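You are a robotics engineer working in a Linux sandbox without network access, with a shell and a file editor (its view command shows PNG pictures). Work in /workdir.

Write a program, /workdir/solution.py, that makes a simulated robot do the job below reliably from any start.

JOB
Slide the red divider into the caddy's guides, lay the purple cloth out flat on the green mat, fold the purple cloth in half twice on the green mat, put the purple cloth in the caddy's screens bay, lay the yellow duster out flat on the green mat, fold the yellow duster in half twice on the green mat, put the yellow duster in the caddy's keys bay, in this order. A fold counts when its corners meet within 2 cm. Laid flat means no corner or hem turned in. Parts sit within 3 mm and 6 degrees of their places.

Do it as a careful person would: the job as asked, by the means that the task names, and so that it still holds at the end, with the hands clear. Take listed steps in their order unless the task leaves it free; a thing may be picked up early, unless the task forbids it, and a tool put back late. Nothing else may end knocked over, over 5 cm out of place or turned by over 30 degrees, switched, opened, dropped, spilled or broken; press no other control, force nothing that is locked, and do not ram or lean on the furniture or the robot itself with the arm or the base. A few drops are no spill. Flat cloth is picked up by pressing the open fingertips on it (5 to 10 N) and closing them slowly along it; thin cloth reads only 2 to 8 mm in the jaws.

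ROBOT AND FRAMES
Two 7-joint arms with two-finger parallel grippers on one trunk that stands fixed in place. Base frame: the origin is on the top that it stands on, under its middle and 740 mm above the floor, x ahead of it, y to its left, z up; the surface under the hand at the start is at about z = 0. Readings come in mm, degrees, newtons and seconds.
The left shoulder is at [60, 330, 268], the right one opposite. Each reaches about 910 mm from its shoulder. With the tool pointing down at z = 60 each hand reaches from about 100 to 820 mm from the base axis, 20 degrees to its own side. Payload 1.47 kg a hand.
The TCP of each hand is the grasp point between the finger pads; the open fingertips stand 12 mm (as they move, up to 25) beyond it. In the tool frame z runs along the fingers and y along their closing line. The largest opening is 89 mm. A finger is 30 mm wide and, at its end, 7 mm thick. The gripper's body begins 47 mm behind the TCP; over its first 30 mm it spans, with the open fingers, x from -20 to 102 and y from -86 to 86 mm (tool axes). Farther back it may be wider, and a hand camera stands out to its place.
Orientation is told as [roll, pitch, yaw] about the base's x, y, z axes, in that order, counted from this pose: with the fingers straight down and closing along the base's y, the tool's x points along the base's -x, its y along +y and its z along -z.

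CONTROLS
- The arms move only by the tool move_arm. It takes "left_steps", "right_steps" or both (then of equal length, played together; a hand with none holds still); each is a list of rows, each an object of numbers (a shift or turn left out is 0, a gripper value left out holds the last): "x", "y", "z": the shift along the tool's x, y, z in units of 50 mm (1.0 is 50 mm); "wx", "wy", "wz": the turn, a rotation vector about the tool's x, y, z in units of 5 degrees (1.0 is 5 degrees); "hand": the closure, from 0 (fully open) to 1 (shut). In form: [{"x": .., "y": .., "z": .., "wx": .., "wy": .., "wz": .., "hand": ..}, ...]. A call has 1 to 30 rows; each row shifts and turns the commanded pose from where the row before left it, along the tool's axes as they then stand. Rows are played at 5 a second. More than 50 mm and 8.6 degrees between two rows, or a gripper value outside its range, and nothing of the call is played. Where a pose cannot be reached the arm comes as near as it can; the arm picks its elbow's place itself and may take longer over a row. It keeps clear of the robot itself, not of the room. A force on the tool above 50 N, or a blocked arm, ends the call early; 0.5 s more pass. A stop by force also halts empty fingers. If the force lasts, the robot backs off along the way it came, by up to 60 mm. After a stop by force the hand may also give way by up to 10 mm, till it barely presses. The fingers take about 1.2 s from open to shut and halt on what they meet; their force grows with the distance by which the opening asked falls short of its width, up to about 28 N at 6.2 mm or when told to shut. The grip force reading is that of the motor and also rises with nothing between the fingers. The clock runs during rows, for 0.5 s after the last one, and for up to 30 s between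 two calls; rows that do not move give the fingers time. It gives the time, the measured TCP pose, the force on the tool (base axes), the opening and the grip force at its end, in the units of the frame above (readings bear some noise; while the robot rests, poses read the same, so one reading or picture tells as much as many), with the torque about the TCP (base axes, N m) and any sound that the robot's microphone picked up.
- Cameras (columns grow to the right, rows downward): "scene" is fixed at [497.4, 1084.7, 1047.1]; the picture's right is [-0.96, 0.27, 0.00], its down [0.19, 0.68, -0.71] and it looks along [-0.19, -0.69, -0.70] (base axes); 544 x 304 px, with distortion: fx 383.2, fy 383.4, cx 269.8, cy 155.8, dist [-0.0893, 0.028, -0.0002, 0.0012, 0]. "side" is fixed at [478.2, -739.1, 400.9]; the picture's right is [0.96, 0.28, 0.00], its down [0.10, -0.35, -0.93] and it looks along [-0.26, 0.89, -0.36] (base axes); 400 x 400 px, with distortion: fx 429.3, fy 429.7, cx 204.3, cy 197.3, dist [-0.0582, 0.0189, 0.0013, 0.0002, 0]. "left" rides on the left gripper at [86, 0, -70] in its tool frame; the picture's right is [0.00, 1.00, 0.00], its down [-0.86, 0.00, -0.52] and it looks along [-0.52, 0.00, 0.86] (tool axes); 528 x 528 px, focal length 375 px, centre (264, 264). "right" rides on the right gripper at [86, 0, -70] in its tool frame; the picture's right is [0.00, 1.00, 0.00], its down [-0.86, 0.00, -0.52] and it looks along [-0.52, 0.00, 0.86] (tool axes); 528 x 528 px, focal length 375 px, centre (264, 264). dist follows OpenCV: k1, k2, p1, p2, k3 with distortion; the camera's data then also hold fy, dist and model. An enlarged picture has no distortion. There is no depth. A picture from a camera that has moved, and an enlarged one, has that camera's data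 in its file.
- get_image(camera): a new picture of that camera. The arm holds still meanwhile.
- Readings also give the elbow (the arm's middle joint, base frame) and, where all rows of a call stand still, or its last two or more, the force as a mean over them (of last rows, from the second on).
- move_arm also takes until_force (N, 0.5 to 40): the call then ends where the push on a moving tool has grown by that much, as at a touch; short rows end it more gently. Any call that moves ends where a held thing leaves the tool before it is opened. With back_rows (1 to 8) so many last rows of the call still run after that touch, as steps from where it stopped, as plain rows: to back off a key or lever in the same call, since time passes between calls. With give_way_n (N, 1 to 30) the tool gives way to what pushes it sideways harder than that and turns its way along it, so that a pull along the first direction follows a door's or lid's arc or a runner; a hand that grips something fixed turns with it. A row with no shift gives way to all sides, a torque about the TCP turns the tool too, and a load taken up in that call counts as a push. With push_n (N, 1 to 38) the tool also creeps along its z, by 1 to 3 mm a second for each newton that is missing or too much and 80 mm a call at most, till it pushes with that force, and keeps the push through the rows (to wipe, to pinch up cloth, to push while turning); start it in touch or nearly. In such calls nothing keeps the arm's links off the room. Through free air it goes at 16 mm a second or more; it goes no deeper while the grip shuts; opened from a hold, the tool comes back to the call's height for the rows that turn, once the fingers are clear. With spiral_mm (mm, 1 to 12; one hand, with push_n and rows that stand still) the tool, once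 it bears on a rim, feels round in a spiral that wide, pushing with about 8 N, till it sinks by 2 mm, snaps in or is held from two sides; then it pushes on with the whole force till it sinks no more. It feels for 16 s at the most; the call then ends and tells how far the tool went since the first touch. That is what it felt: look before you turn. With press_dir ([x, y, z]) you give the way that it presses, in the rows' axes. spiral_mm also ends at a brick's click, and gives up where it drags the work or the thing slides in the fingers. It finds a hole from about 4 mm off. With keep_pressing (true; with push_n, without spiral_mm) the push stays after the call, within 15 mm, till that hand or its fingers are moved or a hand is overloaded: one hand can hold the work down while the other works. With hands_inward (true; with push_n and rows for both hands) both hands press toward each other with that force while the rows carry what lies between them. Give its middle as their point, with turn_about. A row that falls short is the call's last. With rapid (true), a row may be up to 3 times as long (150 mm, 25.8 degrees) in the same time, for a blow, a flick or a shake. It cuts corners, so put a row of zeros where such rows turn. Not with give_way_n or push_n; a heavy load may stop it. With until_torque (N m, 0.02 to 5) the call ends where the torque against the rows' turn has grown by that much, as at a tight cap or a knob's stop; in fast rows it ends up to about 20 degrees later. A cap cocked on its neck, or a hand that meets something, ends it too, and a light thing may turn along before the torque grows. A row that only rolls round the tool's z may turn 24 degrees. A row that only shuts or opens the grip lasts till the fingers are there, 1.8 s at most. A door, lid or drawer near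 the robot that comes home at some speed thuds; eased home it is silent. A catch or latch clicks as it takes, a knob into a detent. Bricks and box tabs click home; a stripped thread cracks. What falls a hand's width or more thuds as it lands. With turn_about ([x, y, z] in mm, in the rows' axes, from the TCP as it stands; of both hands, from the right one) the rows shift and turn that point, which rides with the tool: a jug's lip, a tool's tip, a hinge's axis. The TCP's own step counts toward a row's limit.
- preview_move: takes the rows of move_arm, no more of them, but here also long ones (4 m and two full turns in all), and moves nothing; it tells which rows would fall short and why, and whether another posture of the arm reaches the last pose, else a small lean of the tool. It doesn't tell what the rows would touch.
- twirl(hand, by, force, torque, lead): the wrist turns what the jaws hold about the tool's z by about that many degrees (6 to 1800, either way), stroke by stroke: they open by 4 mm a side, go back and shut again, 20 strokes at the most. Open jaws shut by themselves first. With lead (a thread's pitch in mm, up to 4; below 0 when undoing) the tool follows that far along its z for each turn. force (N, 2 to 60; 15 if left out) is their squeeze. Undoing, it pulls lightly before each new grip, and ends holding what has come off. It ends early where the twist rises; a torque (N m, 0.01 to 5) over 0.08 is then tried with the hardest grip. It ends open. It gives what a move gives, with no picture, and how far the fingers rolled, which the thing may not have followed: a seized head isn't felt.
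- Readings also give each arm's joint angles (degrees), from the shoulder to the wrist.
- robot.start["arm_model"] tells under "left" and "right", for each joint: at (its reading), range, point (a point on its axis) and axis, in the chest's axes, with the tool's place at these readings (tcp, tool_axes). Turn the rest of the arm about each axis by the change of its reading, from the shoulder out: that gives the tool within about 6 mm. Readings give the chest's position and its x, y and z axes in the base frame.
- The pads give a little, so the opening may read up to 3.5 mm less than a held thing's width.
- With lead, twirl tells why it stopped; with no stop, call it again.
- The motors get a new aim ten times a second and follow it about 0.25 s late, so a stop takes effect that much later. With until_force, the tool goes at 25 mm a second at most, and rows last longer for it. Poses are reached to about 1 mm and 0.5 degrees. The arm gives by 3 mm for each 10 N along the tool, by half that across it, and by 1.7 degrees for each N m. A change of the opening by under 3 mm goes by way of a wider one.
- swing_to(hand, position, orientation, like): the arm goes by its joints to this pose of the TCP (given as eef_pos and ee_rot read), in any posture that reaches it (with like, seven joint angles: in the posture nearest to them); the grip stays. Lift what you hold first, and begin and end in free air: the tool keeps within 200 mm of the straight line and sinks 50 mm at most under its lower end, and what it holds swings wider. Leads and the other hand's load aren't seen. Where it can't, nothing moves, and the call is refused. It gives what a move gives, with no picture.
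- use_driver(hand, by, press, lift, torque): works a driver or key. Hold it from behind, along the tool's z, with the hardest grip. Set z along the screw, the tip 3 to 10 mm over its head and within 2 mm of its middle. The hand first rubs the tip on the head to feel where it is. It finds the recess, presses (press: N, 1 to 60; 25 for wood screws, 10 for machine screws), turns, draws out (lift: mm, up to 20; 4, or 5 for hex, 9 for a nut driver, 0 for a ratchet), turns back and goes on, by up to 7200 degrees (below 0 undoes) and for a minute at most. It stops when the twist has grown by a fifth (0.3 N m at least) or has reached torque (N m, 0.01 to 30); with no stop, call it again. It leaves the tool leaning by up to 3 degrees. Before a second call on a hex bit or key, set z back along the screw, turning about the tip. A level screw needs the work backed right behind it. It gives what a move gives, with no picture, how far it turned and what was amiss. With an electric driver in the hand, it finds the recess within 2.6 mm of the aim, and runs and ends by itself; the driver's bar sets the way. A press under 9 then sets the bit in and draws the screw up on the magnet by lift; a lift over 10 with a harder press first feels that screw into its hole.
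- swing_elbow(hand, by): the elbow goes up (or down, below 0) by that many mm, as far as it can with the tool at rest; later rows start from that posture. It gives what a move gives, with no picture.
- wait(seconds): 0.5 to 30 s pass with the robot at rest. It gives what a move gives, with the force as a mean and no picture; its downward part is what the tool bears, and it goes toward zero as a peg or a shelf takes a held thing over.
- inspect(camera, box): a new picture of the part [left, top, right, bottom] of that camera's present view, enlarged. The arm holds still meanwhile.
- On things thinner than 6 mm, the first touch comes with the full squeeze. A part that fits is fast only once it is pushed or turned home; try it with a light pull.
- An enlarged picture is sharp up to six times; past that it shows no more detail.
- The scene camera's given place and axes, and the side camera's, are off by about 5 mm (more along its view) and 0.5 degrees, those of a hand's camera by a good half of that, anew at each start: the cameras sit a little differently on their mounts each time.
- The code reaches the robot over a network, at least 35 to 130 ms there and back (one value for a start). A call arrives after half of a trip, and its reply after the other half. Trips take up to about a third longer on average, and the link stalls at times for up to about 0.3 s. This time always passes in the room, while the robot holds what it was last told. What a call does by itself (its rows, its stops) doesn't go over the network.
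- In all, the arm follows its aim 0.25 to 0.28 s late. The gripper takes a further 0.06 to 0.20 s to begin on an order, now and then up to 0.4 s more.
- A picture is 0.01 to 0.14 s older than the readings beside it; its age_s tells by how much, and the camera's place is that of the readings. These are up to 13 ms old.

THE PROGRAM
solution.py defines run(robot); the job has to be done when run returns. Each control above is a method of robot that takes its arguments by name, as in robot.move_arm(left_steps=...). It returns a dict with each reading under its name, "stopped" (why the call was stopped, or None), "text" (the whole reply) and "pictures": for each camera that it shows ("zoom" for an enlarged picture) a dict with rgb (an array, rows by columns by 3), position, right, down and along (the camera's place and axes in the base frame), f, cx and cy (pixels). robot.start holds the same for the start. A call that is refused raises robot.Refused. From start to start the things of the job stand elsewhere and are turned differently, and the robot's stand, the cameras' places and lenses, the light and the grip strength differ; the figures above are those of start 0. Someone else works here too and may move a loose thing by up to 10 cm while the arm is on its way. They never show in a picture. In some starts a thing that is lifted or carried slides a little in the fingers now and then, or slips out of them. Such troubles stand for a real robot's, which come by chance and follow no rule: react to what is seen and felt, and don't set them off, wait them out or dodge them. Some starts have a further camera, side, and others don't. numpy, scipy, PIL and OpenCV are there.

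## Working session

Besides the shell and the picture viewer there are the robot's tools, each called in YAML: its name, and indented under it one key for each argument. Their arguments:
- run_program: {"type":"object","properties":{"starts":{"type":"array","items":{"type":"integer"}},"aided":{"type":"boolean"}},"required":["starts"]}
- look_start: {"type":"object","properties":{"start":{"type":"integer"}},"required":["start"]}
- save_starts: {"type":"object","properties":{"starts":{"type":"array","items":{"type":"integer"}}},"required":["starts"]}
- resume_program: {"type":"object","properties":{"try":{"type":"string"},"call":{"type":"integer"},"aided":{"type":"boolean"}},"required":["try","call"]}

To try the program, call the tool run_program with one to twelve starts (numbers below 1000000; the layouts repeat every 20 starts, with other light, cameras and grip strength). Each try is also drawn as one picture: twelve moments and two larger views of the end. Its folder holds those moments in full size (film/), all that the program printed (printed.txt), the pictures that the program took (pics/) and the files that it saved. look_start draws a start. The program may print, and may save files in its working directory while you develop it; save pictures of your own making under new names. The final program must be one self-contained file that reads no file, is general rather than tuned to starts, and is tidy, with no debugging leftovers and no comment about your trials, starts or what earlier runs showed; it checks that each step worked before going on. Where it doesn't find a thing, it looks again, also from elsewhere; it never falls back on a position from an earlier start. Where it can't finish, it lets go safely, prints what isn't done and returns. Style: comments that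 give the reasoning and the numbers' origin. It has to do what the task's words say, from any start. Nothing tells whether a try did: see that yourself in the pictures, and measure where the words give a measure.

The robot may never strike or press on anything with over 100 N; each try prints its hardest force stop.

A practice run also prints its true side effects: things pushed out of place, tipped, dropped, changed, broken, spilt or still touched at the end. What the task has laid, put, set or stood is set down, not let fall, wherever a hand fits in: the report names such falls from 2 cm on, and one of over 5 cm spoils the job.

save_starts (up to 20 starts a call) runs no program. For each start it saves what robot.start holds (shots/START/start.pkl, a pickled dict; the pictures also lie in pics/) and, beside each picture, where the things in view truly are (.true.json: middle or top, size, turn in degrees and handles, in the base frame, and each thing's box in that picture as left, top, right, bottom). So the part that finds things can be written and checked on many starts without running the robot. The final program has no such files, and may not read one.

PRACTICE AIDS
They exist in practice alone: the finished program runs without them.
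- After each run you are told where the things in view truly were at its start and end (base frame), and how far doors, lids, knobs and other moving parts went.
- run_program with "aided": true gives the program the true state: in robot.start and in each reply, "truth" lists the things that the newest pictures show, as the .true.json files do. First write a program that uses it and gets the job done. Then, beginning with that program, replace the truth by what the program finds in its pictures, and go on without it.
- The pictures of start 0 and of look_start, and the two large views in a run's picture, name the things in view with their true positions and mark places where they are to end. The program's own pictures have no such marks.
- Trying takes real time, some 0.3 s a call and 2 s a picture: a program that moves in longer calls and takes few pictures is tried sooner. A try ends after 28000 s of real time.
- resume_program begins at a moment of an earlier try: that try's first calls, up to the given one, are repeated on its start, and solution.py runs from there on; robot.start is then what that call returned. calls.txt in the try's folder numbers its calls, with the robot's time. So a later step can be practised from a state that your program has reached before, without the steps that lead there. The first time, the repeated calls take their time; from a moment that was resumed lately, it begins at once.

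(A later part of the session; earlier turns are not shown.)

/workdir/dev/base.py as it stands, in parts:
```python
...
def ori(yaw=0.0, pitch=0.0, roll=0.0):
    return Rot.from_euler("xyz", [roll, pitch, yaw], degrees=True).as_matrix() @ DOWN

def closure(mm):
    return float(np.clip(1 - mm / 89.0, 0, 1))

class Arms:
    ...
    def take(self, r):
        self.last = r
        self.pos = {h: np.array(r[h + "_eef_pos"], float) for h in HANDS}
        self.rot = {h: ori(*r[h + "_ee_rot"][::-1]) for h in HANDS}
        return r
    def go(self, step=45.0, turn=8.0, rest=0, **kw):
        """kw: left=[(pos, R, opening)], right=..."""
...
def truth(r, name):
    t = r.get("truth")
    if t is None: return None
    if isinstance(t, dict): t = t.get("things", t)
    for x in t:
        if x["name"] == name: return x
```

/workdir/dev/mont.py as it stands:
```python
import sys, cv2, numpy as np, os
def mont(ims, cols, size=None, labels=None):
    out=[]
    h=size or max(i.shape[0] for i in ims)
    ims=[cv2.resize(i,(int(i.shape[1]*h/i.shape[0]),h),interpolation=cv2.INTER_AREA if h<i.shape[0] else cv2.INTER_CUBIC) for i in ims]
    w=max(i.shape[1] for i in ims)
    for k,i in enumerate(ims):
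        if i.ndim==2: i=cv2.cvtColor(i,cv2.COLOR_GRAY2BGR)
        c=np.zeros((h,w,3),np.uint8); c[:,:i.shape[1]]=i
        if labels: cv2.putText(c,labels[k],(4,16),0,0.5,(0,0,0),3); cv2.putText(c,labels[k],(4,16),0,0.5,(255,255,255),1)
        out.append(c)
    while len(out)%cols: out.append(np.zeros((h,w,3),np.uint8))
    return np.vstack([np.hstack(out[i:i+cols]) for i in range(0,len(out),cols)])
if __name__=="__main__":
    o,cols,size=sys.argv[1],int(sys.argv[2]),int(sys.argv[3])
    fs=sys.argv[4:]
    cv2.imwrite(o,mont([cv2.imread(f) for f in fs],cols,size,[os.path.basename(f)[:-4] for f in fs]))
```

View /workdir/tmp/m.png

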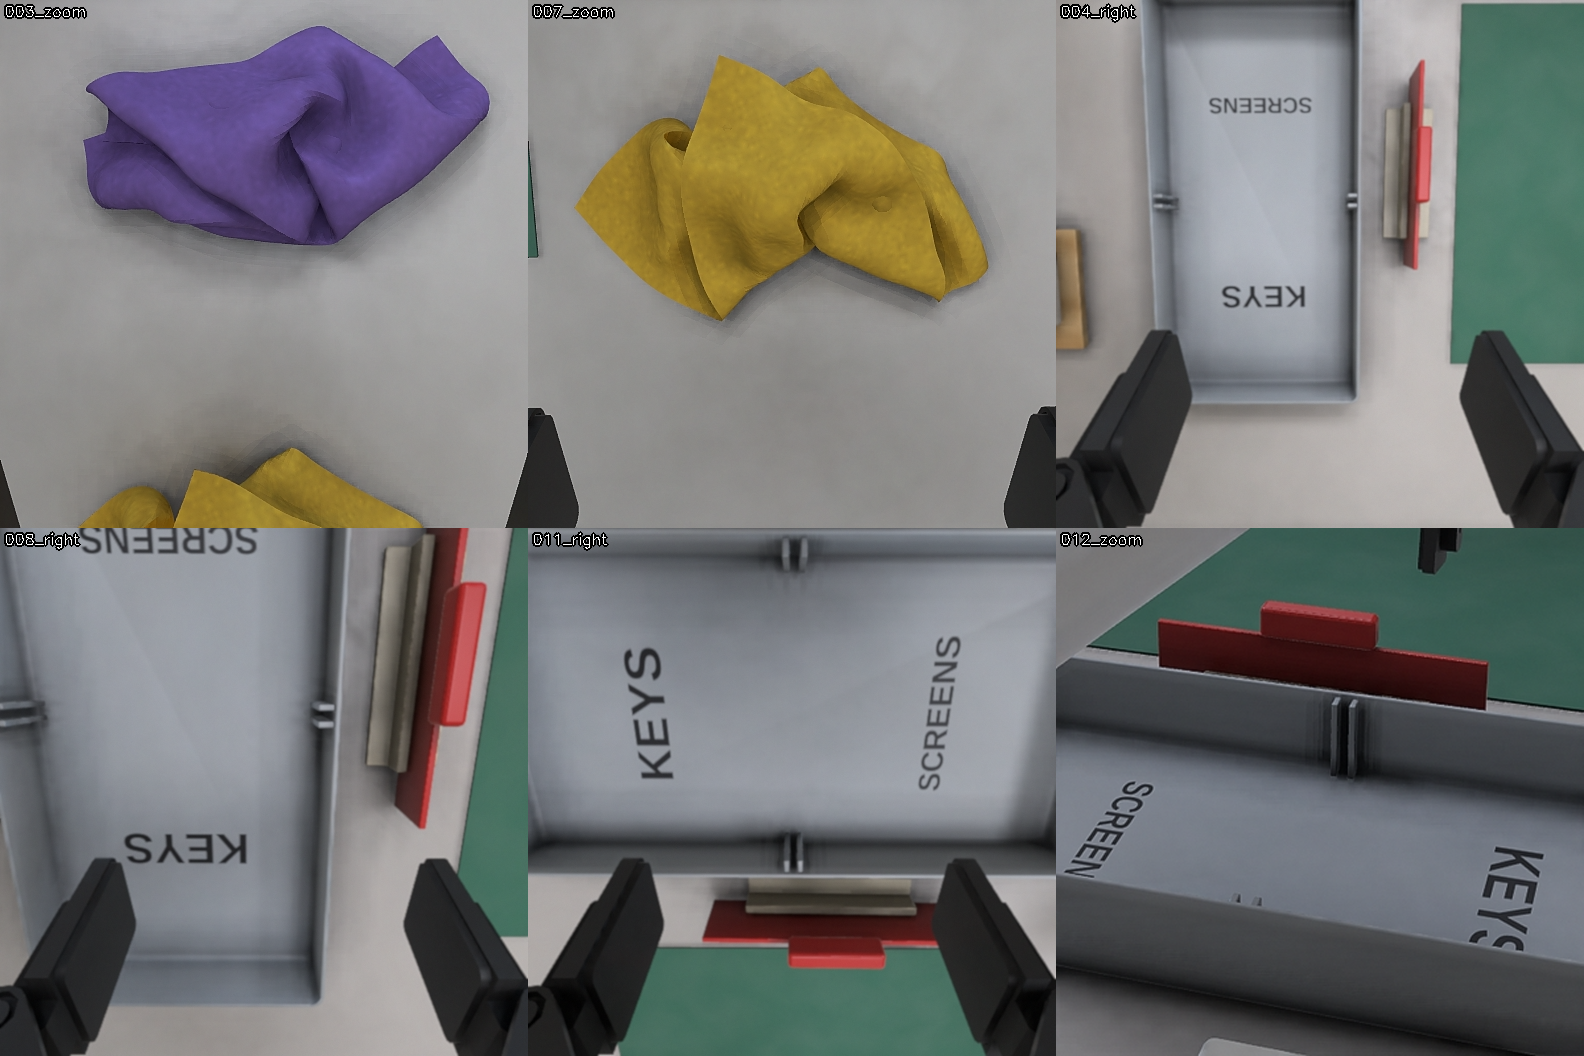

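```bash
cd /workdir && cat >> dev/base.py <<'EOF'
def proj(pic, P):
    d = np.asarray(P, float) - pic["position"]
    z = d @ pic["along"]
    return np.stack([pic["cx"] + pic["f"] * (d @ pic["right"]) / z, pic["cy"] + pic["f"] * (d @ pic["down"]) / z], -1), z
def peek(robot, cam, P, size, name=None, cams={}):
    if cam not in cams:
        cams[cam] = robot.get_image(camera=cam)["pictures"][cam]
    pic = cams[cam]
    uv, z = proj(pic, P); h = size / 2 * pic["f"] / z
    H, W = pic["rgb"].shape[:2]
    u = np.clip(uv[0], h, W - h); v = np.clip(uv[1], h, H - h)
    r = robot.inspect(camera=cam, box=[int(max(0,u - h)), int(max(0,v - h)), int(min(W,u + h)), int(min(H,v + h))])
    if name: print("   truth", truth(r, name))
    return r
EOF
cat > dev/e2.py <<'EOF'
def run(robot):
    A = Arms(robot); N="purple cloth"
    A.go(left=([213, 580, 60], ori(0), 40), right=([300, -100, 350], ori(0)))
    A.go(left=([213, 580, 32], ori(0), 40))
    peek(robot,"scene",[213,580,20],150)
    r=A.go(left=([213, 580, 0], ori(0), 40), until_force=5, step=4)
    print(r["text"][:300])
    peek(robot,"scene",[213,580,20],150)
    robot.get_image(camera="left")
    t0=time.time()
    r=A.take(robot.move_arm(left_steps=[{"hand": closure(o)} for o in np.linspace(36,0,12)]+[{"x":0}]*2, push_n=6))
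    print(r["text"], time.time()-t0)
    peek(robot,"scene",[213,580,20],150,N)
    robot.get_image(camera="left")
    A.go(left=([213, 580, 100], ori(0)), step=15)
    peek(robot,"scene",[213,550,60],250,N)
    A.go(left=([260, 500, 420], ori(0)), step=25)
    peek(robot,"side",[260,500,220],500,N)
    A.go(left=([320, 250, 450], ori(0)), step=25, rest=5)
    peek(robot,"side",[320,250,250],500,N)
    peek(robot,"scene",[320,250,250],500,N)
    robot.get_image(camera="left")
EOF
cat dev/base.py dev/e2.py > solution.py
```

```text
(no output)
```

run_program:
  starts: [2]
  aided: true

```text
start 2: the program ran to its end; ended at 19 s after 19 calls; force stops 0; side effects: screen cloth is still touched; picture: runs/003_start2/film.png
truly, at the start (base frame, mm): red divider middle [270.0, -32.0, 34.0], turned -4.0 degrees; purple cloth middle [249.0, 497.0, 20.0], its own corners [[263.0, 506.0, 1.0], [242.0, 410.0, 1.0], [243.0, 420.0, 2.0], [193.0, 580.0, 1.0]], 21% lying open; green mat top [320.0, 190.0, 2.0], turned 90.0 degrees; caddy's screens bay top [240.0, -165.0, 4.0], turned -90.0 degrees; yellow duster middle [456.0, 494.0, 20.0], its own corners [[497.0, 484.0, 1.0], [463.0, 382.0, 1.0], [393.0, 466.0, 38.0], [493.0, 584.0, 1.0]], 28% lying open; caddy's keys bay top [420.0, -165.0, 4.0], turned -90.0 degrees; divider stand middle [270.0, -32.0, 11.0], turned -4.0 degrees; cleaning caddy middle [330.0, -165.0, 23.0], turned -90.0 degrees
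truly, at the end (base frame, mm): red divider middle [270.0, -32.0, 34.0], turned -4.0 degrees; purple cloth middle [347.0, 243.0, 301.0], its own corners [[315.0, 289.0, 255.0], [396.0, 211.0, 150.0], [311.0, 273.0, 219.0], [299.0, 256.0, 419.0]], 19% lying open; green mat top [320.0, 190.0, 2.0], turned 90.0 degrees; caddy's screens bay top [240.0, -165.0, 4.0], turned -90.0 degrees; yellow duster middle [456.0, 494.0, 20.0], its own corners [[497.0, 484.0, 1.0], [463.0, 382.0, 1.0], [393.0, 466.0, 38.0], [493.0, 584.0, 1.0]], 28% lying open; caddy's keys bay top [420.0, -165.0, 4.0], turned -90.0 degrees; cleaning caddy middle [330.0, -165.0, 23.0], turned -90.0 degrees; divider stand middle [270.0, -32.0, 11.0], turned -4.0 degrees
ft_opening: 2.5
left_grip_force: 27.9
left_joint angles: [-60.3, -6.9, 2.0, 165.2, 0.6, 20.8, 121.4]
left_elbow: [67.1, 342.9, 563.7]
right_eef_pos: [298.5, -99.9, 349.3]
right_ee_rot: [0.1, 0.0, 0.0]
right_contact_force: [-1.0, -1.1, -0.2]
right_mean force: [-0.05, -0.11, -0.09]
right_ft_torque: [0.01, 0.0, -0.01]
right_opening: 89.0
right_grip_force: 0.1
right_joint angles: [37.2, -28.5, 5.0, 123.7, 2.4, 84.7, -138.6]
right_elbow: [-17.1, -384.6, 550.3]
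left joints allow a turn about the tool's z of: [340.0, -60.0]
chest position: [0.1, -0.2, 268.1]
chest axes: [[1.0, 0.0, 0.0], [0.0, 1.0, 0.0001], [0.0, -0.0001, 1.0]] 13.804089784622192
   truth {'name': 'purple cloth', 'centre': [246.0, 505.0, 16.0], 'corners': [[191.0, 590.0, 1.0], [209.0, 434.0, 19.0], [273.0, 422.0, 8.0], [257.0, 584.0, 12.0]], 'top_z': 49.0, 'own_corners': [[259.0, 514.0, 1.0], [240.0, 413.0, 1.0], [240.0, 421.0, 10.0], [191.0, 590.0, 1.0]], 'lies_open': 0.22}
move 5 rows  t=11.5 real=6.0 l [213.0, 578.8, 97.5] [-0.5, 0.2, -0.3] F[1.1, 0.7, 0.2] o2.2 g27.6 
   truth {'name': 'purple cloth', 'centre': [244.0, 509.0, 27.0], 'corners': [[191.0, 584.0, 64.0], [210.0, 434.0, 3.0], [273.0, 423.0, 10.0], [269.0, 560.0, 52.0]], 'top_z': 82.0, 'own_corners': [[250.0, 524.0, 1.0], [239.0, 415.0, 1.0], [228.0, 421.0, 13.0], [191.0, 584.0, 64.0]], 'lies_open': 0.19}
move 14 rows  t=14.9 real=11.6 l [259.4, 498.3, 416.7] [-0.2, 0.2, 0.0] F[0.9, 0.2, 0.5] o2.2 g27.7 
   truth {'name': 'purple cloth', 'centre': [285.0, 492.0, 265.0], 'corners': [[213.0, 467.0, 200.0], [223.0, 436.0, 194.0], [350.0, 490.0, 141.0], [316.0, 564.0, 212.0]], 'top_z': 401.0, 'own_corners': [[252.0, 530.0, 218.0], [339.0, 467.0, 114.0], [247.0, 515.0, 183.0], [238.0, 503.0, 383.0]], 'lies_open': 0.17}
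move 16 rows  t=18.8 real=8.8 l [321.2, 251.3, 452.3] [0.3, 0.1, 0.1] F[0.0, 1.4, -1.1] o2.2 g28.0 
   truth {'name': 'purple cloth', 'centre': [347.0, 242.0, 301.0], 'corners': [[280.0, 197.0, 232.0], [350.0, 171.0, 197.0], [397.0, 298.0, 232.0], [372.0, 313.0, 252.0]], 'top_z': 437.0, 'own_corners': [[315.0, 288.0, 255.0], [395.0, 209.0, 150.0], [311.0, 272.0, 219.0], [299.0, 256.0, 419.0]], 'lies_open': 0.19}
   truth {'name': 'purple cloth', 'centre': [347.0, 243.0, 301.0], 'corners': [[279.0, 199.0, 232.0], [348.0, 172.0, 196.0], [397.0, 298.0, 232.0], [372.0, 313.0, 252.0]], 'top_z': 437.0, 'own_corners': [[315.0, 289.0, 255.0], [395.0, 209.0, 150.0], [311.0, 273.0, 219.0], [299.0, 256.0, 419.0]], 'lies_open': 0.19}
```

```bash
cd /workdir; cat > dev/last.sh <<'EOF'
#!/bin/bash
# usage: last.sh cols size  -> montage of the newest run's pictures
d=$(ls -d /workdir/runs/* | sort | tail -1); echo $d
python3 /workdir/dev/mont.py /workdir/tmp/m.png ${1:-4} ${2:-400} $(ls $d/pics/*.png | grep -v /000_)
EOF
chmod +x dev/last.sh; dev/last.sh; cat $(ls -d runs/* | tail -1)/printed.txt
```

```text
/workdir/runs/003_start2
move 8 rows  t=2.3 real=1.7 l [212.1, 580.0, 59.9] [-0.3, 0.1, -0.1] F[0.9, -0.4, -0.5] o39.3 g0.1 r [298.2, -100.0, 349.5] [0.1, -0.1, -0.1] F[0.1, 0.8, 0.0] o89.0 g0.0 
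move 1 rows  t=3.0 real=1.8 l [212.5, 580.3, 32.3] [0.2, 0.0, -0.1] F[0.0, -0.2, 0.4] o39.3 g0.0 
move 9 rows  t=4.5 real=3.6 l [213.7, 580.8, 26.6] [0.2, -0.1, 0.0] F[-0.1, 0.0, 1.2] o39.3 g0.0 stopped in row 4 (left hand): the force on the tool changed by as much as was asked; the commanded pose now lies on the row's line, as far along as the tool got
t: 4.5
left_eef_pos: [213.7, 580.8, 26.6]
left_ee_rot: [0.2, -0.1, 0.0]
left_contact_force: [-0.1, 0.0, 1.2]
left_ft_torque: [-0.02, -0.02, 0.02]
left_opening: 39.3
left_grip_force: 0.0
left_joint angles: [-60.4, -6.0, 2.1, 164.9, 0.5, 20.8, 121.1]
left_elbow: [71.9, 348.7, 566.3]
right_eef_pos: [29
t: 9.8
left_eef_pos: [214.2, 581.1, 29.8]
left_ee_rot: [0.7, -0.4, 0.3]
left_contact_force: [0.1, 0.7, 6.8]
left_mean force: [-0.11, -0.32, 6.56]
left_ft_torque: [-0.03, -0.06, -0.02]
left_opening: 2.5
left_grip_force: 27.9
left_joint angles: [-60.3, -6.9, 2.0, 165.2, 0.6, 20.8, 121.4]
left_elbow: [67.1, 342.9, 563.7]
right_eef_pos: [298.5, -99.9, 349.3]
right_ee_rot: [0.1, 0.0, 0.0]
right_contact_force: [-1.0, -1.1, -0.2]
right_mean force: [-0.05, -0.11, -0.09]
right_ft_torque: [0.01, 0.0, -0.01]
right_opening: 89.0
right_grip_force: 0.1
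right_joint angles: [37.2, -28.5, 5.0, 123.7, 2.4, 84.7, -138.6]
right_elbow: [-17.1, -384.6, 550.3]
left joints allow a turn about the tool's z of: [340.0, -60.0]
chest position: [0.1, -0.2, 268.1]
chest axes: [[1.0, 0.0, 0.0], [0.0, 1.0, 0.0001], [0.0, -0.0001, 1.0]] 13.804089784622192
   truth {'name': 'purple cloth', 'centre': [246.0, 505.0, 16.0], 'corners': [[191.0, 590.0, 1.0], [209.0, 434.0, 19.0], [273.0, 422.0, 8.0], [257.0, 584.0, 12.0]], 'top_z': 49.0, 'own_corners': [[259.0, 514.0, 1.0], [240.0, 413.0, 1.0], [240.0, 421.0, 10.0], [191.0, 590.0, 1.0]], 'lies_open': 0.22}
move 5 rows  t=11.5 real=6.0 l [213.0, 578.8, 97.5] [-0.5, 0.2, -0.3] F[1.1, 0.7, 0.2] o2.2 g27.6 
   truth {'name': 'purple cloth', 'centre': [244.0, 509.0, 27.0], 'corners': [[191.0, 584.0, 64.0], [210.0, 434.0, 3.0], [273.0, 423.0, 10.0], [269.0, 560.0, 52.0]], 'top_z': 82.0, 'own_corners': [[250.0, 524.0, 1.0], [239.0, 415.0, 1.0], [228.0, 421.0, 13.0], [191.0, 584.0, 64.0]], 'lies_open': 0.19}
move 14 rows  t=14.9 real=11.6 l [259.4, 498.3, 416.7] [-0.2, 0.2, 0.0] F[0.9, 0.2, 0.5] o2.2 g27.7 
   truth {'name': 'purple cloth', 'centre': [285.0, 492.0, 265.0], 'corners': [[213.0, 467.0, 200.0], [223.0, 436.0, 194.0], [350.0, 490.0, 141.0], [316.0, 564.0, 212.0]], 'top_z': 401.0, 'own_corners': [[252.0, 530.0, 218.0], [339.0, 467.0, 114.0], [247.0, 515.0, 183.0], [238.0, 503.0, 383.0]], 'lies_open': 0.17}
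move 16 rows  t=18.8 real=8.8 l [321.2, 251.3, 452.3] [0.3, 0.1, 0.1] F[0.0, 1.4, -1.1] o2.2 g28.0 
   truth {'name': 'purple cloth', 'centre': [347.0, 242.0, 301.0], 'corners': [[280.0, 197.0, 232.0], [350.0, 171.0, 197.0], [397.0, 298.0, 232.0], [372.0, 313.0, 252.0]], 'top_z': 437.0, 'own_corners': [[315.0, 288.0, 255.0], [395.0, 209.0, 150.0], [311.0, 272.0, 219.0], [299.0, 256.0, 419.0]], 'lies_open': 0.19}
   truth {'name': 'purple cloth', 'centre': [347.0, 243.0, 301.0], 'corners': [[279.0, 199.0, 232.0], [348.0, 172.0, 196.0], [397.0, 298.0, 232.0], [372.0, 313.0, 252.0]], 'top_z': 437.0, 'own_corners': [[315.0, 289.0, 255.0], [395.0, 209.0, 150.0], [311.0, 273.0, 219.0], [299.0, 256.0, 419.0]], 'lies_open': 0.19}
```

View /workdir/tmp/m.png

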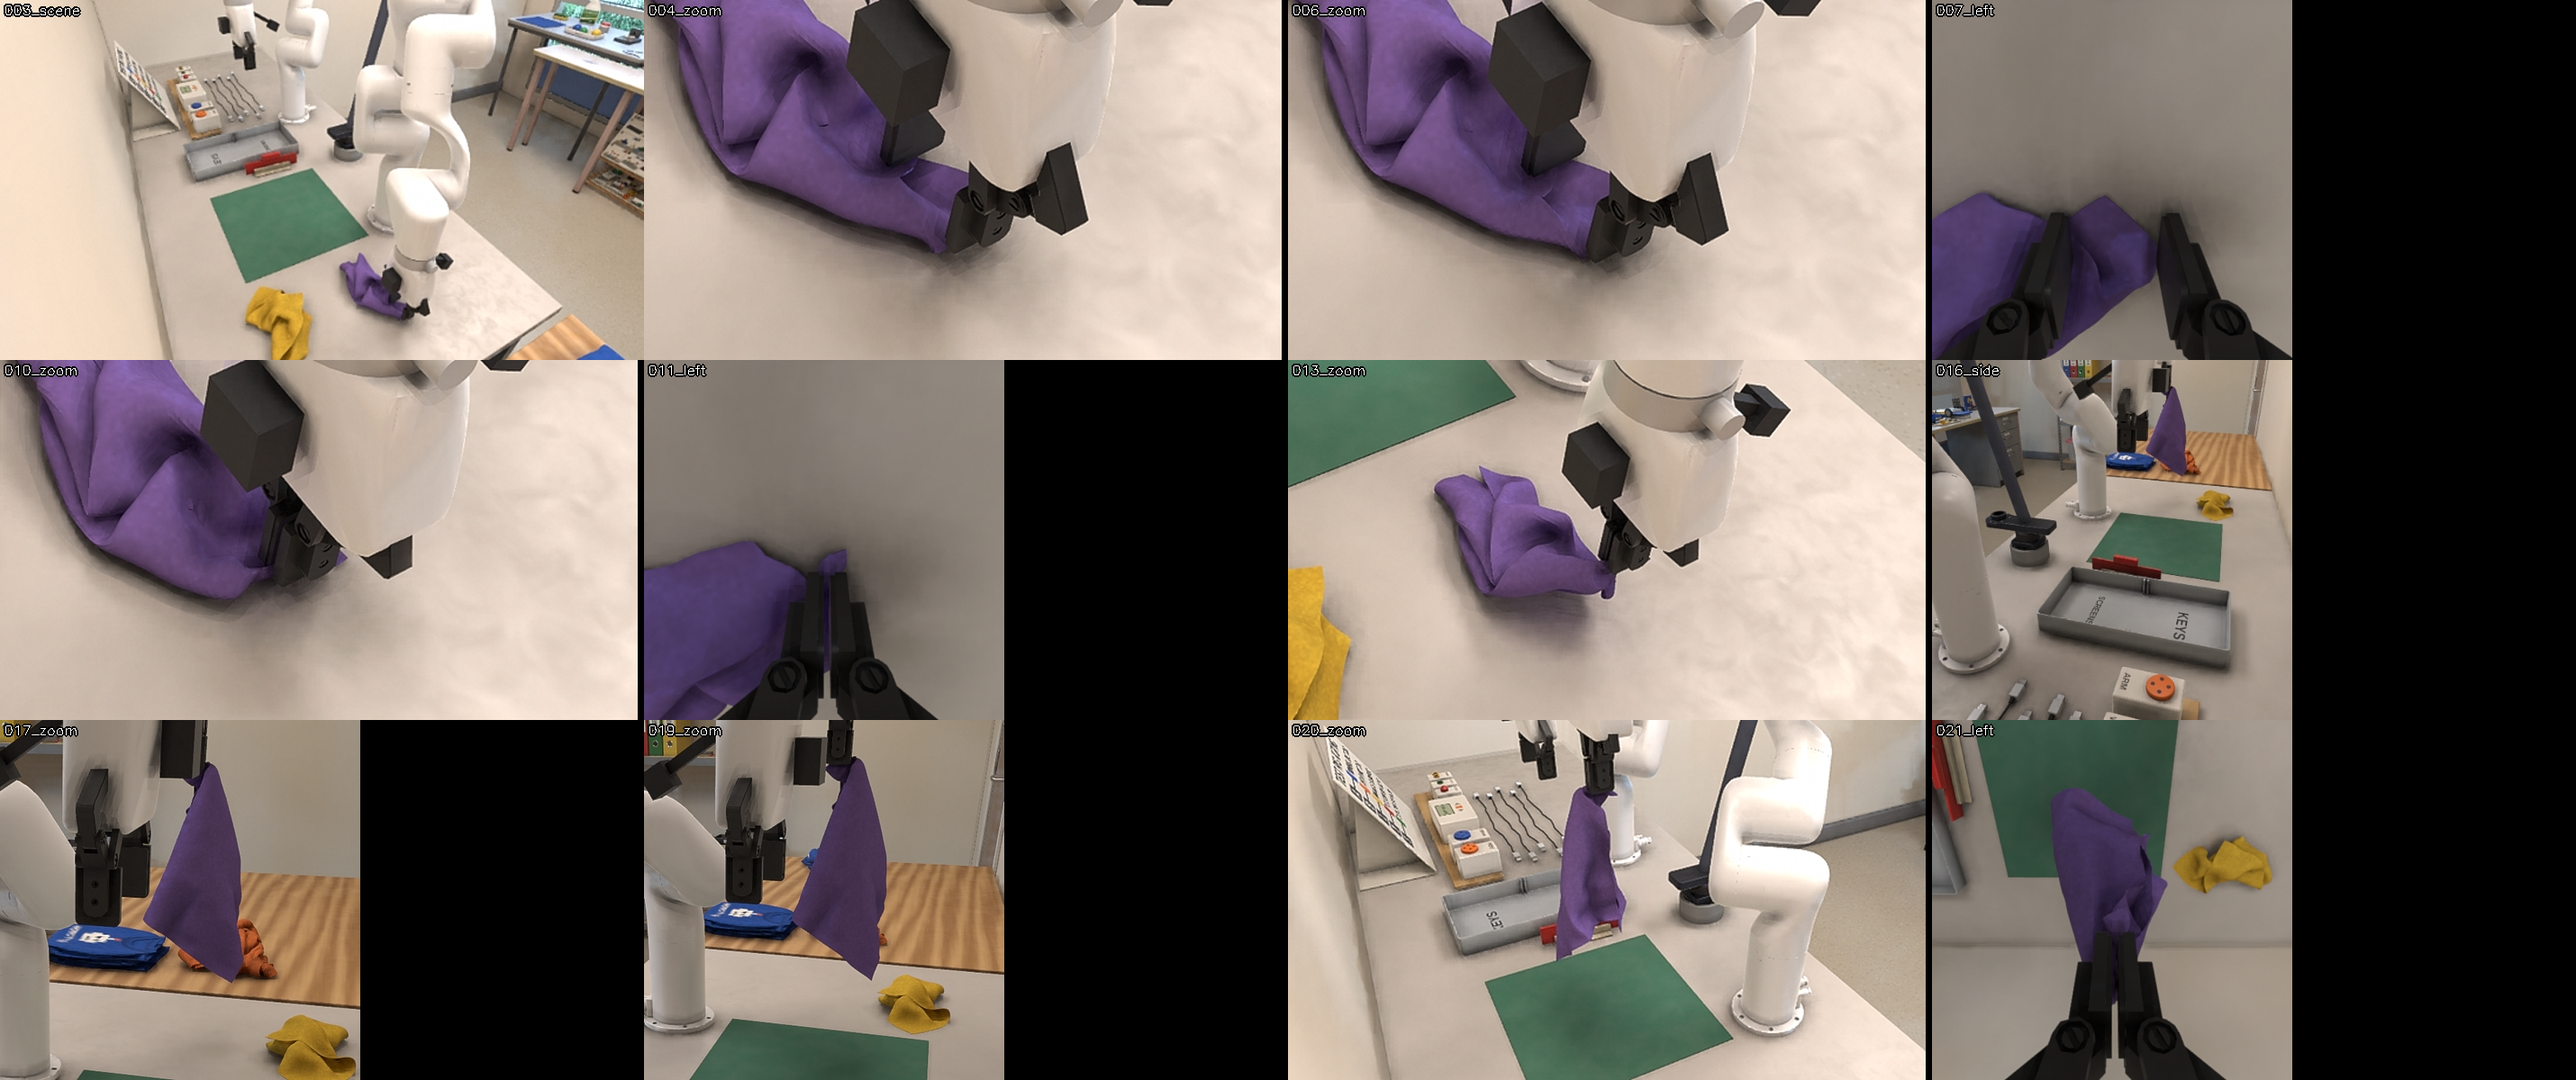

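```bash
cd /workdir && which gcc g++ cc clang; python3 -m pip list 2>/dev/null | head -40; cat > dev/e3.py <<'EOF'
def prev(robot, A, h, pts, R):
    p, R0 = A.pos[h], A.rot[h]; rows=[]
    for P in pts:
        s = R0.T @ (np.array(P,float)-p)/50; w = Rot.from_matrix(R0.T@R).as_rotvec(degrees=True)/5
        rows.append(dict(zip(("x", "y", "z", "wx", "wy", "wz"), map(float, [*s, *w])))); p=np.array(P,float); R0=R
    t0=time.time()
    r = robot.preview_move(**{h+"_steps": rows})
    print(h, np.round(pts[0]), np.round(pts[-1]), len(pts), "real %.1f"%(time.time()-t0), {k:v for k,v in r.items() if k not in ("truth","pictures")})
def run(robot):
    A = Arms(robot); print("wall", time.time())
    A.go(left=([400, 300, 150], ori(-90)), right=([330, -20, 200], ori(-90)))
    A.go(left=([400, 300, 60], ori(-180)))
    for o in (89, 60, 40, 25, 0):
        A.go(left=([400, 300, 36], None, o), rest=2)
        A.go(left=([400, 300, 0], None), until_force=4, step=3)
        r=A.take(robot.move_arm(left_steps=[{"x":0}]*5, push_n=6))
        print("OPEN", o, r["left_opening"], r["left_eef_pos"], r["left_mean force"], r["t"])
    A.go(left=([400, 300, 40], None, 40), rest=2)
    prev(robot,A,"left",[[x,300,27] for x in range(380,140,-20)], ori(-180))
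    prev(robot,A,"left",[[x,300,270] for x in range(380,140,-20)], ori(-180))
    prev(robot,A,"left",[[x,300,400] for x in range(380,140,-20)], ori(-180))
    A.go(left=([400, 600, 250], ori(-150)))
    prev(robot,A,"right",[[450,y,27] for y in range(100,400,20)], ori(-90))
    prev(robot,A,"right",[[450,y,270] for y in range(100,400,20)], ori(-90))
    prev(robot,A,"right",[[450,y,400] for y in range(0,300,20)], ori(-90))
    prev(robot,A,"right",[[210,y,27] for y in range(100,400,20)], ori(-90))
    A.go(left=([450, 300, 200], ori(-180)))
    A.go(left=([450, 300, 40], ori(-180)))
    prev(robot,A,"right",[[210,y,27] for y in range(100,400,20)], ori(-90))
    print("wall", time.time())
EOF
cat dev/base.py dev/e3.py > solution.py
```

```text
which: no gcc in (/usr/local/sbin:/usr/local/bin:/usr/sbin:/usr/bin:/sbin:/bin)
which: no g++ in (/usr/local/sbin:/usr/local/bin:/usr/sbin:/usr/bin:/sbin:/bin)
which: no cc in (/usr/local/sbin:/usr/local/bin:/usr/sbin:/usr/bin:/sbin:/bin)
which: no clang in (/usr/local/sbin:/usr/local/bin:/usr/sbin:/usr/bin:/sbin:/bin)
```

run_program:
  starts: [2,10,11,0]
  aided: true

```text
start 2: the program ran to its end; ended at 37 s after 29 calls; force stops 0; side effects: none; picture: runs/004_start2/film.png
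truly, at the start (base frame, mm): red divider middle [270.0, -32.0, 34.0], turned -4.0 degrees; purple cloth middle [249.0, 497.0, 20.0], its own corners [[263.0, 506.0, 1.0], [242.0, 410.0, 1.0], [243.0, 420.0, 2.0], [193.0, 580.0, 1.0]], 21% lying open; green mat top [320.0, 190.0, 2.0], turned 90.0 degrees; caddy's screens bay top [240.0, -165.0, 4.0], turned -90.0 degrees; yellow duster middle [456.0, 494.0, 20.0], its own corners [[497.0, 484.0, 1.0], [463.0, 382.0, 1.0], [393.0, 466.0, 38.0], [493.0, 584.0, 1.0]], 28% lying open; caddy's keys bay top [420.0, -165.0, 4.0], turned -90.0 degrees; divider stand middle [270.0, -32.0, 11.0], turned -4.0 degrees; cleaning caddy middle [330.0, -165.0, 23.0], turned -90.0 degrees
truly, at the end (base frame, mm): red divider middle [270.0, -32.0, 34.0], turned -4.0 degrees; purple cloth middle [249.0, 497.0, 20.0], its own corners [[263.0, 506.0, 1.0], [242.0, 410.0, 1.0], [243.0, 420.0, 2.0], [193.0, 580.0, 1.0]], 21% lying open; green mat top [320.0, 190.0, 2.0], turned 90.0 degrees; caddy's screens bay top [240.0, -165.0, 4.0], turned -90.0 degrees; yellow duster middle [456.0, 494.0, 20.0], its own corners [[497.0, 484.0, 1.0], [463.0, 382.0, 1.0], [393.0, 466.0, 38.0], [493.0, 584.0, 1.0]], 28% lying open; caddy's keys bay top [420.0, -165.0, 4.0], turned -90.0 degrees; divider stand middle [270.0, -32.0, 11.0], turned -4.0 degrees; cleaning caddy middle [330.0, -165.0, 23.0], turned -90.0 degrees; lead plug middle [260.0, -408.0, 7.0], turned 0.0 degrees; lead plug middle [188.0, -398.0, 7.0], turned 0.0 degrees
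aches the last pose from here)', 'right hand would fall short': 'row 11, 12, 13, 14, 15 (row 11: the arm is stretched; short by 20.0 mm and 0.0 degrees; no clear posture reaches the last pose from here)'}
right [450 100 270] [450 380 270] 15 real 0.5 {'stopped': None, 'text': 'right hand would fall short: row 8, 9, 10, 11, 12, 13, 14, 15 (row 8: the arm is stretched; short by 18.0 mm and 0.0 degrees; no clear posture reaches the last pose from here)', 'right hand would fall short': 'row 8, 9, 10, 11, 12, 13, 14, 15 (row 8: the arm is stretched; short by 18.0 mm and 0.0 degrees; no clear posture reaches the last pose from here)'}
right [450   0 400] [450 280 400] 15 real 0.5 {'stopped': None, 'text': 'right hand would fall short: row 8, 9, 10, 11, 12, 13, 14, 15 (row 8: the arm is stretched; short by 10.0 mm and 0.0 degrees; no clear posture reaches the last pose from here)', 'right hand would fall short': 'row 8, 9, 10, 11, 12, 13, 14, 15 (row 8: the arm is stretched; short by 10.0 mm and 0.0 degrees; no clear posture reaches the last pose from here)'}
right [210 100  27] [210 380  27] 15 real 0.6 {'stopped': None, 'text': "right hand would fall short: row 11, 12, 13, 14, 15 (row 11: the arm would meet the robot's body; short by 22.0 mm and 0.0 degrees; no clear posture reaches the last pose from here; it does with the tool turned by [21.0, 21.0, 0.0] degrees about the base axes)", 'right hand would fall short': "row 11, 12, 13, 14, 15 (row 11: the arm would meet the robot's body; short by 22.0 mm and 0.0 degrees; no clear posture reaches the last pose from here; it does with the tool turned by [21.0, 21.0, 0.0] degrees about the base axes)"}
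move 7 rows  t=35.3 real=1.8 l [447.8, 300.8, 200.7] [-0.1, 0.1, 179.8] F[0.4, -0.3, -1.1] o39.6 g0.0 
move 4 rows  t=36.9 real=1.6 l [449.7, 298.3, 39.9] [0.1, 0.0, 179.9] F[0.7, 0.3, -0.6] o39.6 g0.0 
right [210 100  27] [210 380  27] 15 real 0.7 {'stopped': None, 'text': "right hand would fall short: row 11, 12, 13, 14, 15 (row 11: the arm would meet the robot's body; short by 23.0 mm and 0.0 degrees; no clear posture reaches the last pose from here; it does with the tool turned by [21.0, 21.0, 0.0] degrees about the base axes)", 'right hand would fall short': "row 11, 12, 13, 14, 15 (row 11: the arm would meet the robot's body; short by 23.0 mm and 0.0 degrees; no clear posture reaches the last pose from here; it does with the tool turned by [21.0, 21.0, 0.0] degrees about the base axes)"}
wall 1797946251.6279423

start 10: the program ran to its end; ended at 37 s after 29 calls; force stops 1, the hardest at 50 N; side effects: none; picture: runs/004_start10/film.png
truly, at the start (base frame, mm): red divider middle [285.0, -29.0, 34.0], turned -6.0 degrees; purple cloth middle [248.0, 497.0, 20.0], its own corners [[263.0, 506.0, 1.0], [242.0, 410.0, 1.0], [242.0, 420.0, 2.0], [193.0, 580.0, 1.0]], 21% lying open; green mat top [320.0, 190.0, 2.0], turned 90.0 degrees; caddy's screens bay top [240.0, -165.0, 4.0], turned -90.0 degrees; yellow duster middle [456.0, 494.0, 20.0], its own corners [[497.0, 484.0, 1.0], [463.0, 382.0, 1.0], [393.0, 466.0, 38.0], [493.0, 584.0, 1.0]], 28% lying open; caddy's keys bay top [420.0, -165.0, 4.0], turned -90.0 degrees; divider stand middle [285.0, -29.0, 11.0], turned -6.0 degrees; cleaning caddy middle [330.0, -165.0, 23.0], turned -90.0 degrees
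truly, at the end (base frame, mm): red divider middle [285.0, -29.0, 34.0], turned -6.0 degrees; purple cloth middle [248.0, 497.0, 20.0], its own corners [[263.0, 506.0, 1.0], [242.0, 410.0, 1.0], [242.0, 420.0, 2.0], [193.0, 580.0, 1.0]], 21% lying open; green mat top [320.0, 190.0, 2.0], turned 90.0 degrees; caddy's screens bay top [240.0, -165.0, 4.0], turned -90.0 degrees; yellow duster middle [456.0, 494.0, 20.0], its own corners [[497.0, 484.0, 1.0], [463.0, 382.0, 1.0], [393.0, 466.0, 38.0], [493.0, 584.0, 1.0]], 28% lying open; caddy's keys bay top [420.0, -165.0, 4.0], turned -90.0 degrees; divider stand middle [285.0, -29.0, 11.0], turned -6.0 degrees; cleaning caddy middle [330.0, -165.0, 23.0], turned -90.0 degrees; lead plug middle [260.0, -408.0, 7.0], turned 0.0 degrees; lead plug middle [188.0, -398.0, 7.0], turned 0.0 degrees
aches the last pose from here)', 'right hand would fall short': 'row 11, 12, 13, 14, 15 (row 11: the arm is stretched; short by 20.0 mm and 0.0 degrees; no clear posture reaches the last pose from here)'}
right [450 100 270] [450 380 270] 15 real 0.6 {'stopped': None, 'text': 'right hand would fall short: row 8, 9, 10, 11, 12, 13, 14, 15 (row 8: the arm is stretched; short by 18.0 mm and 0.0 degrees; no clear posture reaches the last pose from here)', 'right hand would fall short': 'row 8, 9, 10, 11, 12, 13, 14, 15 (row 8: the arm is stretched; short by 18.0 mm and 0.0 degrees; no clear posture reaches the last pose from here)'}
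right [450   0 400] [450 280 400] 15 real 0.7 {'stopped': None, 'text': 'right hand would fall short: row 8, 9, 10, 11, 12, 13, 14, 15 (row 8: the arm is stretched; short by 10.0 mm and 0.0 degrees; no clear posture reaches the last pose from here)', 'right hand would fall short': 'row 8, 9, 10, 11, 12, 13, 14, 15 (row 8: the arm is stretched; short by 10.0 mm and 0.0 degrees; no clear posture reaches the last pose from here)'}
right [210 100  27] [210 380  27] 15 real 0.7 {'stopped': None, 'text': 'right hand would fall short: row 10, 11, 12, 13, 14, 15 (row 10: the arm would meet the other arm; short by 9.0 mm and 0.0 degrees; no clear posture reaches the last pose from here; it does with the tool turned by [21.0, 21.0, 0.0] degrees about the base axes)', 'right hand would fall short': 'row 10, 11, 12, 13, 14, 15 (row 10: the arm would meet the other arm; short by 9.0 mm and 0.0 degrees; no clear posture reaches the last pose from here; it does with the tool turned by [21.0, 21.0, 0.0] degrees about the base axes)'}
move 7 rows  t=35.9 real=1.4 l [448.2, 299.3, 199.9] [-0.2, 0.2, 179.9] F[-0.4, 0.3, 0.2] o40.0 g0.1 
move 4 rows  t=37.3 real=1.2 l [452.0, 297.5, 41.0] [0.2, -0.1, 179.9] F[0.0, 0.2, -0.1] o40.0 g0.1 
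right [210 100  27] [210 380  27] 15 real 0.5 {'stopped': None, 'text': "right hand would fall short: row 11, 12, 13, 14, 15 (row 11: the arm would meet the robot's body; short by 23.0 mm and 0.0 degrees; no clear posture reaches the last pose from here; it does with the tool turned by [21.0, 21.0, 0.0] degrees about the base axes)", 'right hand would fall short': "row 11, 12, 13, 14, 15 (row 11: the arm would meet the robot's body; short by 23.0 mm and 0.0 degrees; no clear posture reaches the last pose from here; it does with the tool turned by [21.0, 21.0, 0.0] degrees about the base axes)"}
wall 1797946245.8957937

start 11: the program ran to its end; ended at 38 s after 29 calls; force stops 0; side effects: none; picture: runs/004_start11/film.png
truly, at the start (base frame, mm): red divider middle [230.0, -26.0, 34.0], turned -6.0 degrees; purple cloth middle [249.0, 497.0, 20.0], its own corners [[263.0, 506.0, 1.0], [242.0, 410.0, 1.0], [243.0, 420.0, 2.0], [193.0, 580.0, 1.0]], 21% lying open; green mat top [320.0, 190.0, 2.0], turned 90.0 degrees; caddy's screens bay top [240.0, -165.0, 4.0], turned -90.0 degrees; yellow duster middle [456.0, 494.0, 20.0], its own corners [[497.0, 484.0, 1.0], [463.0, 382.0, 1.0], [393.0, 466.0, 38.0], [493.0, 584.0, 1.0]], 28% lying open; divider stand middle [230.0, -26.0, 11.0], turned -6.0 degrees; cleaning caddy middle [330.0, -165.0, 23.0], turned -90.0 degrees
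truly, at the end (base frame, mm): red divider middle [230.0, -26.0, 34.0], turned -6.0 degrees; purple cloth middle [249.0, 497.0, 20.0], its own corners [[263.0, 506.0, 1.0], [242.0, 410.0, 1.0], [243.0, 420.0, 2.0], [193.0, 580.0, 1.0]], 21% lying open; green mat top [320.0, 190.0, 2.0], turned 90.0 degrees; caddy's screens bay top [240.0, -165.0, 4.0], turned -90.0 degrees; yellow duster middle [456.0, 494.0, 20.0], its own corners [[497.0, 484.0, 1.0], [463.0, 382.0, 1.0], [393.0, 466.0, 38.0], [493.0, 584.0, 1.0]], 28% lying open; caddy's keys bay top [420.0, -165.0, 4.0], turned -90.0 degrees; divider stand middle [230.0, -26.0, 11.0], turned -6.0 degrees; cleaning caddy middle [330.0, -165.0, 23.0], turned -90.0 degrees; lead plug middle [260.0, -408.0, 7.0], turned 0.0 degrees; lead plug middle [188.0, -398.0, 7.0], turned 0.0 degrees
hes the last pose from here)', 'right hand would fall short': 'row 11, 12, 13, 14, 15 (row 11: the arm is stretched; short by 21.0 mm and 0.0 degrees; no clear posture reaches the last pose from here)'}
right [450 100 270] [450 380 270] 15 real 0.3 {'stopped': None, 'text': 'right hand would fall short: row 8, 9, 10, 11, 12, 13, 14, 15 (row 8: the arm is stretched; short by 18.0 mm and 0.0 degrees; no clear posture reaches the last pose from here)', 'right hand would fall short': 'row 8, 9, 10, 11, 12, 13, 14, 15 (row 8: the arm is stretched; short by 18.0 mm and 0.0 degrees; no clear posture reaches the last pose from here)'}
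right [450   0 400] [450 280 400] 15 real 0.4 {'stopped': None, 'text': 'right hand would fall short: row 8, 9, 10, 11, 12, 13, 14, 15 (row 8: the arm is stretched; short by 10.0 mm and 0.0 degrees; no clear posture reaches the last pose from here)', 'right hand would fall short': 'row 8, 9, 10, 11, 12, 13, 14, 15 (row 8: the arm is stretched; short by 10.0 mm and 0.0 degrees; no clear posture reaches the last pose from here)'}
right [210 100  27] [210 380  27] 15 real 0.4 {'stopped': None, 'text': "right hand would fall short: row 11, 12, 13, 14, 15 (row 11: the arm would meet the robot's body; short by 22.0 mm and 0.0 degrees; no clear posture reaches the last pose from here; it does with the tool turned by [21.0, 21.0, 0.0] degrees about the base axes)", 'right hand would fall short': "row 11, 12, 13, 14, 15 (row 11: the arm would meet the robot's body; short by 22.0 mm and 0.0 degrees; no clear posture reaches the last pose from here; it does with the tool turned by [21.0, 21.0, 0.0] degrees about the base axes)"}
move 7 rows  t=36.0 real=1.3 l [450.8, 301.7, 197.7] [0.3, -0.2, -179.6] F[-0.2, 0.0, 0.0] o39.9 g0.0 
move 4 rows  t=38.1 real=1.5 l [451.7, 303.4, 41.7] [-0.2, 0.0, 179.8] F[0.1, -0.5, -1.0] o39.9 g0.2 
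right [210 100  27] [210 380  27] 15 real 0.4 {'stopped': None, 'text': "right hand would fall short: row 11, 12, 13, 14, 15 (row 11: the arm would meet the robot's body; short by 22.0 mm and 0.0 degrees; no clear posture reaches the last pose from here; it does with the tool turned by [21.0, 21.0, 0.0] degrees about the base axes)", 'right hand would fall short': "row 11, 12, 13, 14, 15 (row 11: the arm would meet the robot's body; short by 22.0 mm and 0.0 degrees; no clear posture reaches the last pose from here; it does with the tool turned by [21.0, 21.0, 0.0] degrees about the base axes)"}
wall 1797946241.4346952

start 0: the program ran to its end; ended at 38 s after 29 calls; force stops 0; side effects: none; picture: runs/004_start0/film.png
truly, at the start (base frame, mm): red divider middle [303.0, -27.0, 34.0], turned -1.0 degrees; purple cloth middle [249.0, 497.0, 20.0], its own corners [[263.0, 506.0, 1.0], [242.0, 410.0, 1.0], [243.0, 420.0, 2.0], [193.0, 580.0, 1.0]], 21% lying open; green mat top [320.0, 190.0, 2.0], turned 90.0 degrees; caddy's screens bay top [240.0, -165.0, 4.0], turned -90.0 degrees; yellow duster middle [456.0, 494.0, 20.0], its own corners [[497.0, 484.0, 1.0], [463.0, 382.0, 1.0], [393.0, 466.0, 38.0], [493.0, 584.0, 1.0]], 28% lying open; caddy's keys bay top [420.0, -165.0, 4.0], turned -90.0 degrees; divider stand middle [303.0, -27.0, 11.0], turned -1.0 degrees; cleaning caddy middle [330.0, -165.0, 23.0], turned -90.0 degrees
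truly, at the end (base frame, mm): red divider middle [303.0, -27.0, 34.0], turned -1.0 degrees; purple cloth middle [249.0, 497.0, 20.0], its own corners [[263.0, 506.0, 1.0], [242.0, 410.0, 1.0], [243.0, 420.0, 2.0], [193.0, 580.0, 1.0]], 21% lying open; green mat top [320.0, 190.0, 2.0], turned 90.0 degrees; caddy's screens bay top [240.0, -165.0, 4.0], turned -90.0 degrees; yellow duster middle [456.0, 494.0, 20.0], its own corners [[497.0, 484.0, 1.0], [463.0, 382.0, 1.0], [393.0, 466.0, 38.0], [493.0, 584.0, 1.0]], 28% lying open; caddy's keys bay top [420.0, -165.0, 4.0], turned -90.0 degrees; divider stand middle [303.0, -27.0, 11.0], turned -1.0 degrees; cleaning caddy middle [330.0, -165.0, 23.0], turned -90.0 degrees; lead plug middle [260.0, -408.0, 7.0], turned 0.0 degrees; lead plug middle [188.0, -398.0, 7.0], turned 0.0 degrees
ches the last pose from here)', 'right hand would fall short': 'row 11, 12, 13, 14, 15 (row 11: the arm is stretched; short by 21.0 mm and 0.0 degrees; no clear posture reaches the last pose from here)'}
right [450 100 270] [450 380 270] 15 real 0.3 {'stopped': None, 'text': 'right hand would fall short: row 8, 9, 10, 11, 12, 13, 14, 15 (row 8: the arm is stretched; short by 18.0 mm and 0.0 degrees; no clear posture reaches the last pose from here)', 'right hand would fall short': 'row 8, 9, 10, 11, 12, 13, 14, 15 (row 8: the arm is stretched; short by 18.0 mm and 0.0 degrees; no clear posture reaches the last pose from here)'}
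right [450   0 400] [450 280 400] 15 real 0.5 {'stopped': None, 'text': 'right hand would fall short: row 8, 9, 10, 11, 12, 13, 14, 15 (row 8: the arm is stretched; short by 10.0 mm and 0.0 degrees; no clear posture reaches the last pose from here)', 'right hand would fall short': 'row 8, 9, 10, 11, 12, 13, 14, 15 (row 8: the arm is stretched; short by 10.0 mm and 0.0 degrees; no clear posture reaches the last pose from here)'}
right [210 100  27] [210 380  27] 15 real 0.4 {'stopped': None, 'text': "right hand would fall short: row 11, 12, 13, 14, 15 (row 11: the arm would meet the robot's body; short by 22.0 mm and 0.0 degrees; no clear posture reaches the last pose from here; it does with the tool turned by [21.0, 21.0, 0.0] degrees about the base axes)", 'right hand would fall short': "row 11, 12, 13, 14, 15 (row 11: the arm would meet the robot's body; short by 22.0 mm and 0.0 degrees; no clear posture reaches the last pose from here; it does with the tool turned by [21.0, 21.0, 0.0] degrees about the base axes)"}
move 7 rows  t=36.1 real=1.8 l [449.6, 300.1, 199.3] [-0.2, 0.3, 179.9] F[0.3, -0.5, 0.5] o39.8 g0.0 
move 4 rows  t=37.5 real=1.2 l [449.8, 302.1, 44.3] [-0.1, -0.2, 180.0] F[0.5, -0.5, 0.6] o39.8 g0.1 
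right [210 100  27] [210 380  27] 15 real 0.6 {'stopped': None, 'text': "right hand would fall short: row 11, 12, 13, 14, 15 (row 11: the arm would meet the robot's body; short by 22.0 mm and 0.0 degrees; no clear posture reaches the last pose from here; it does with the tool turned by [21.0, 21.0, 0.0] degrees about the base axes)", 'right hand would fall short': "row 11, 12, 13, 14, 15 (row 11: the arm would meet the robot's body; short by 22.0 mm and 0.0 degrees; no clear posture reaches the last pose from here; it does with the tool turned by [21.0, 21.0, 0.0] degrees about the base axes)"}
wall 1797946248.5850732
```

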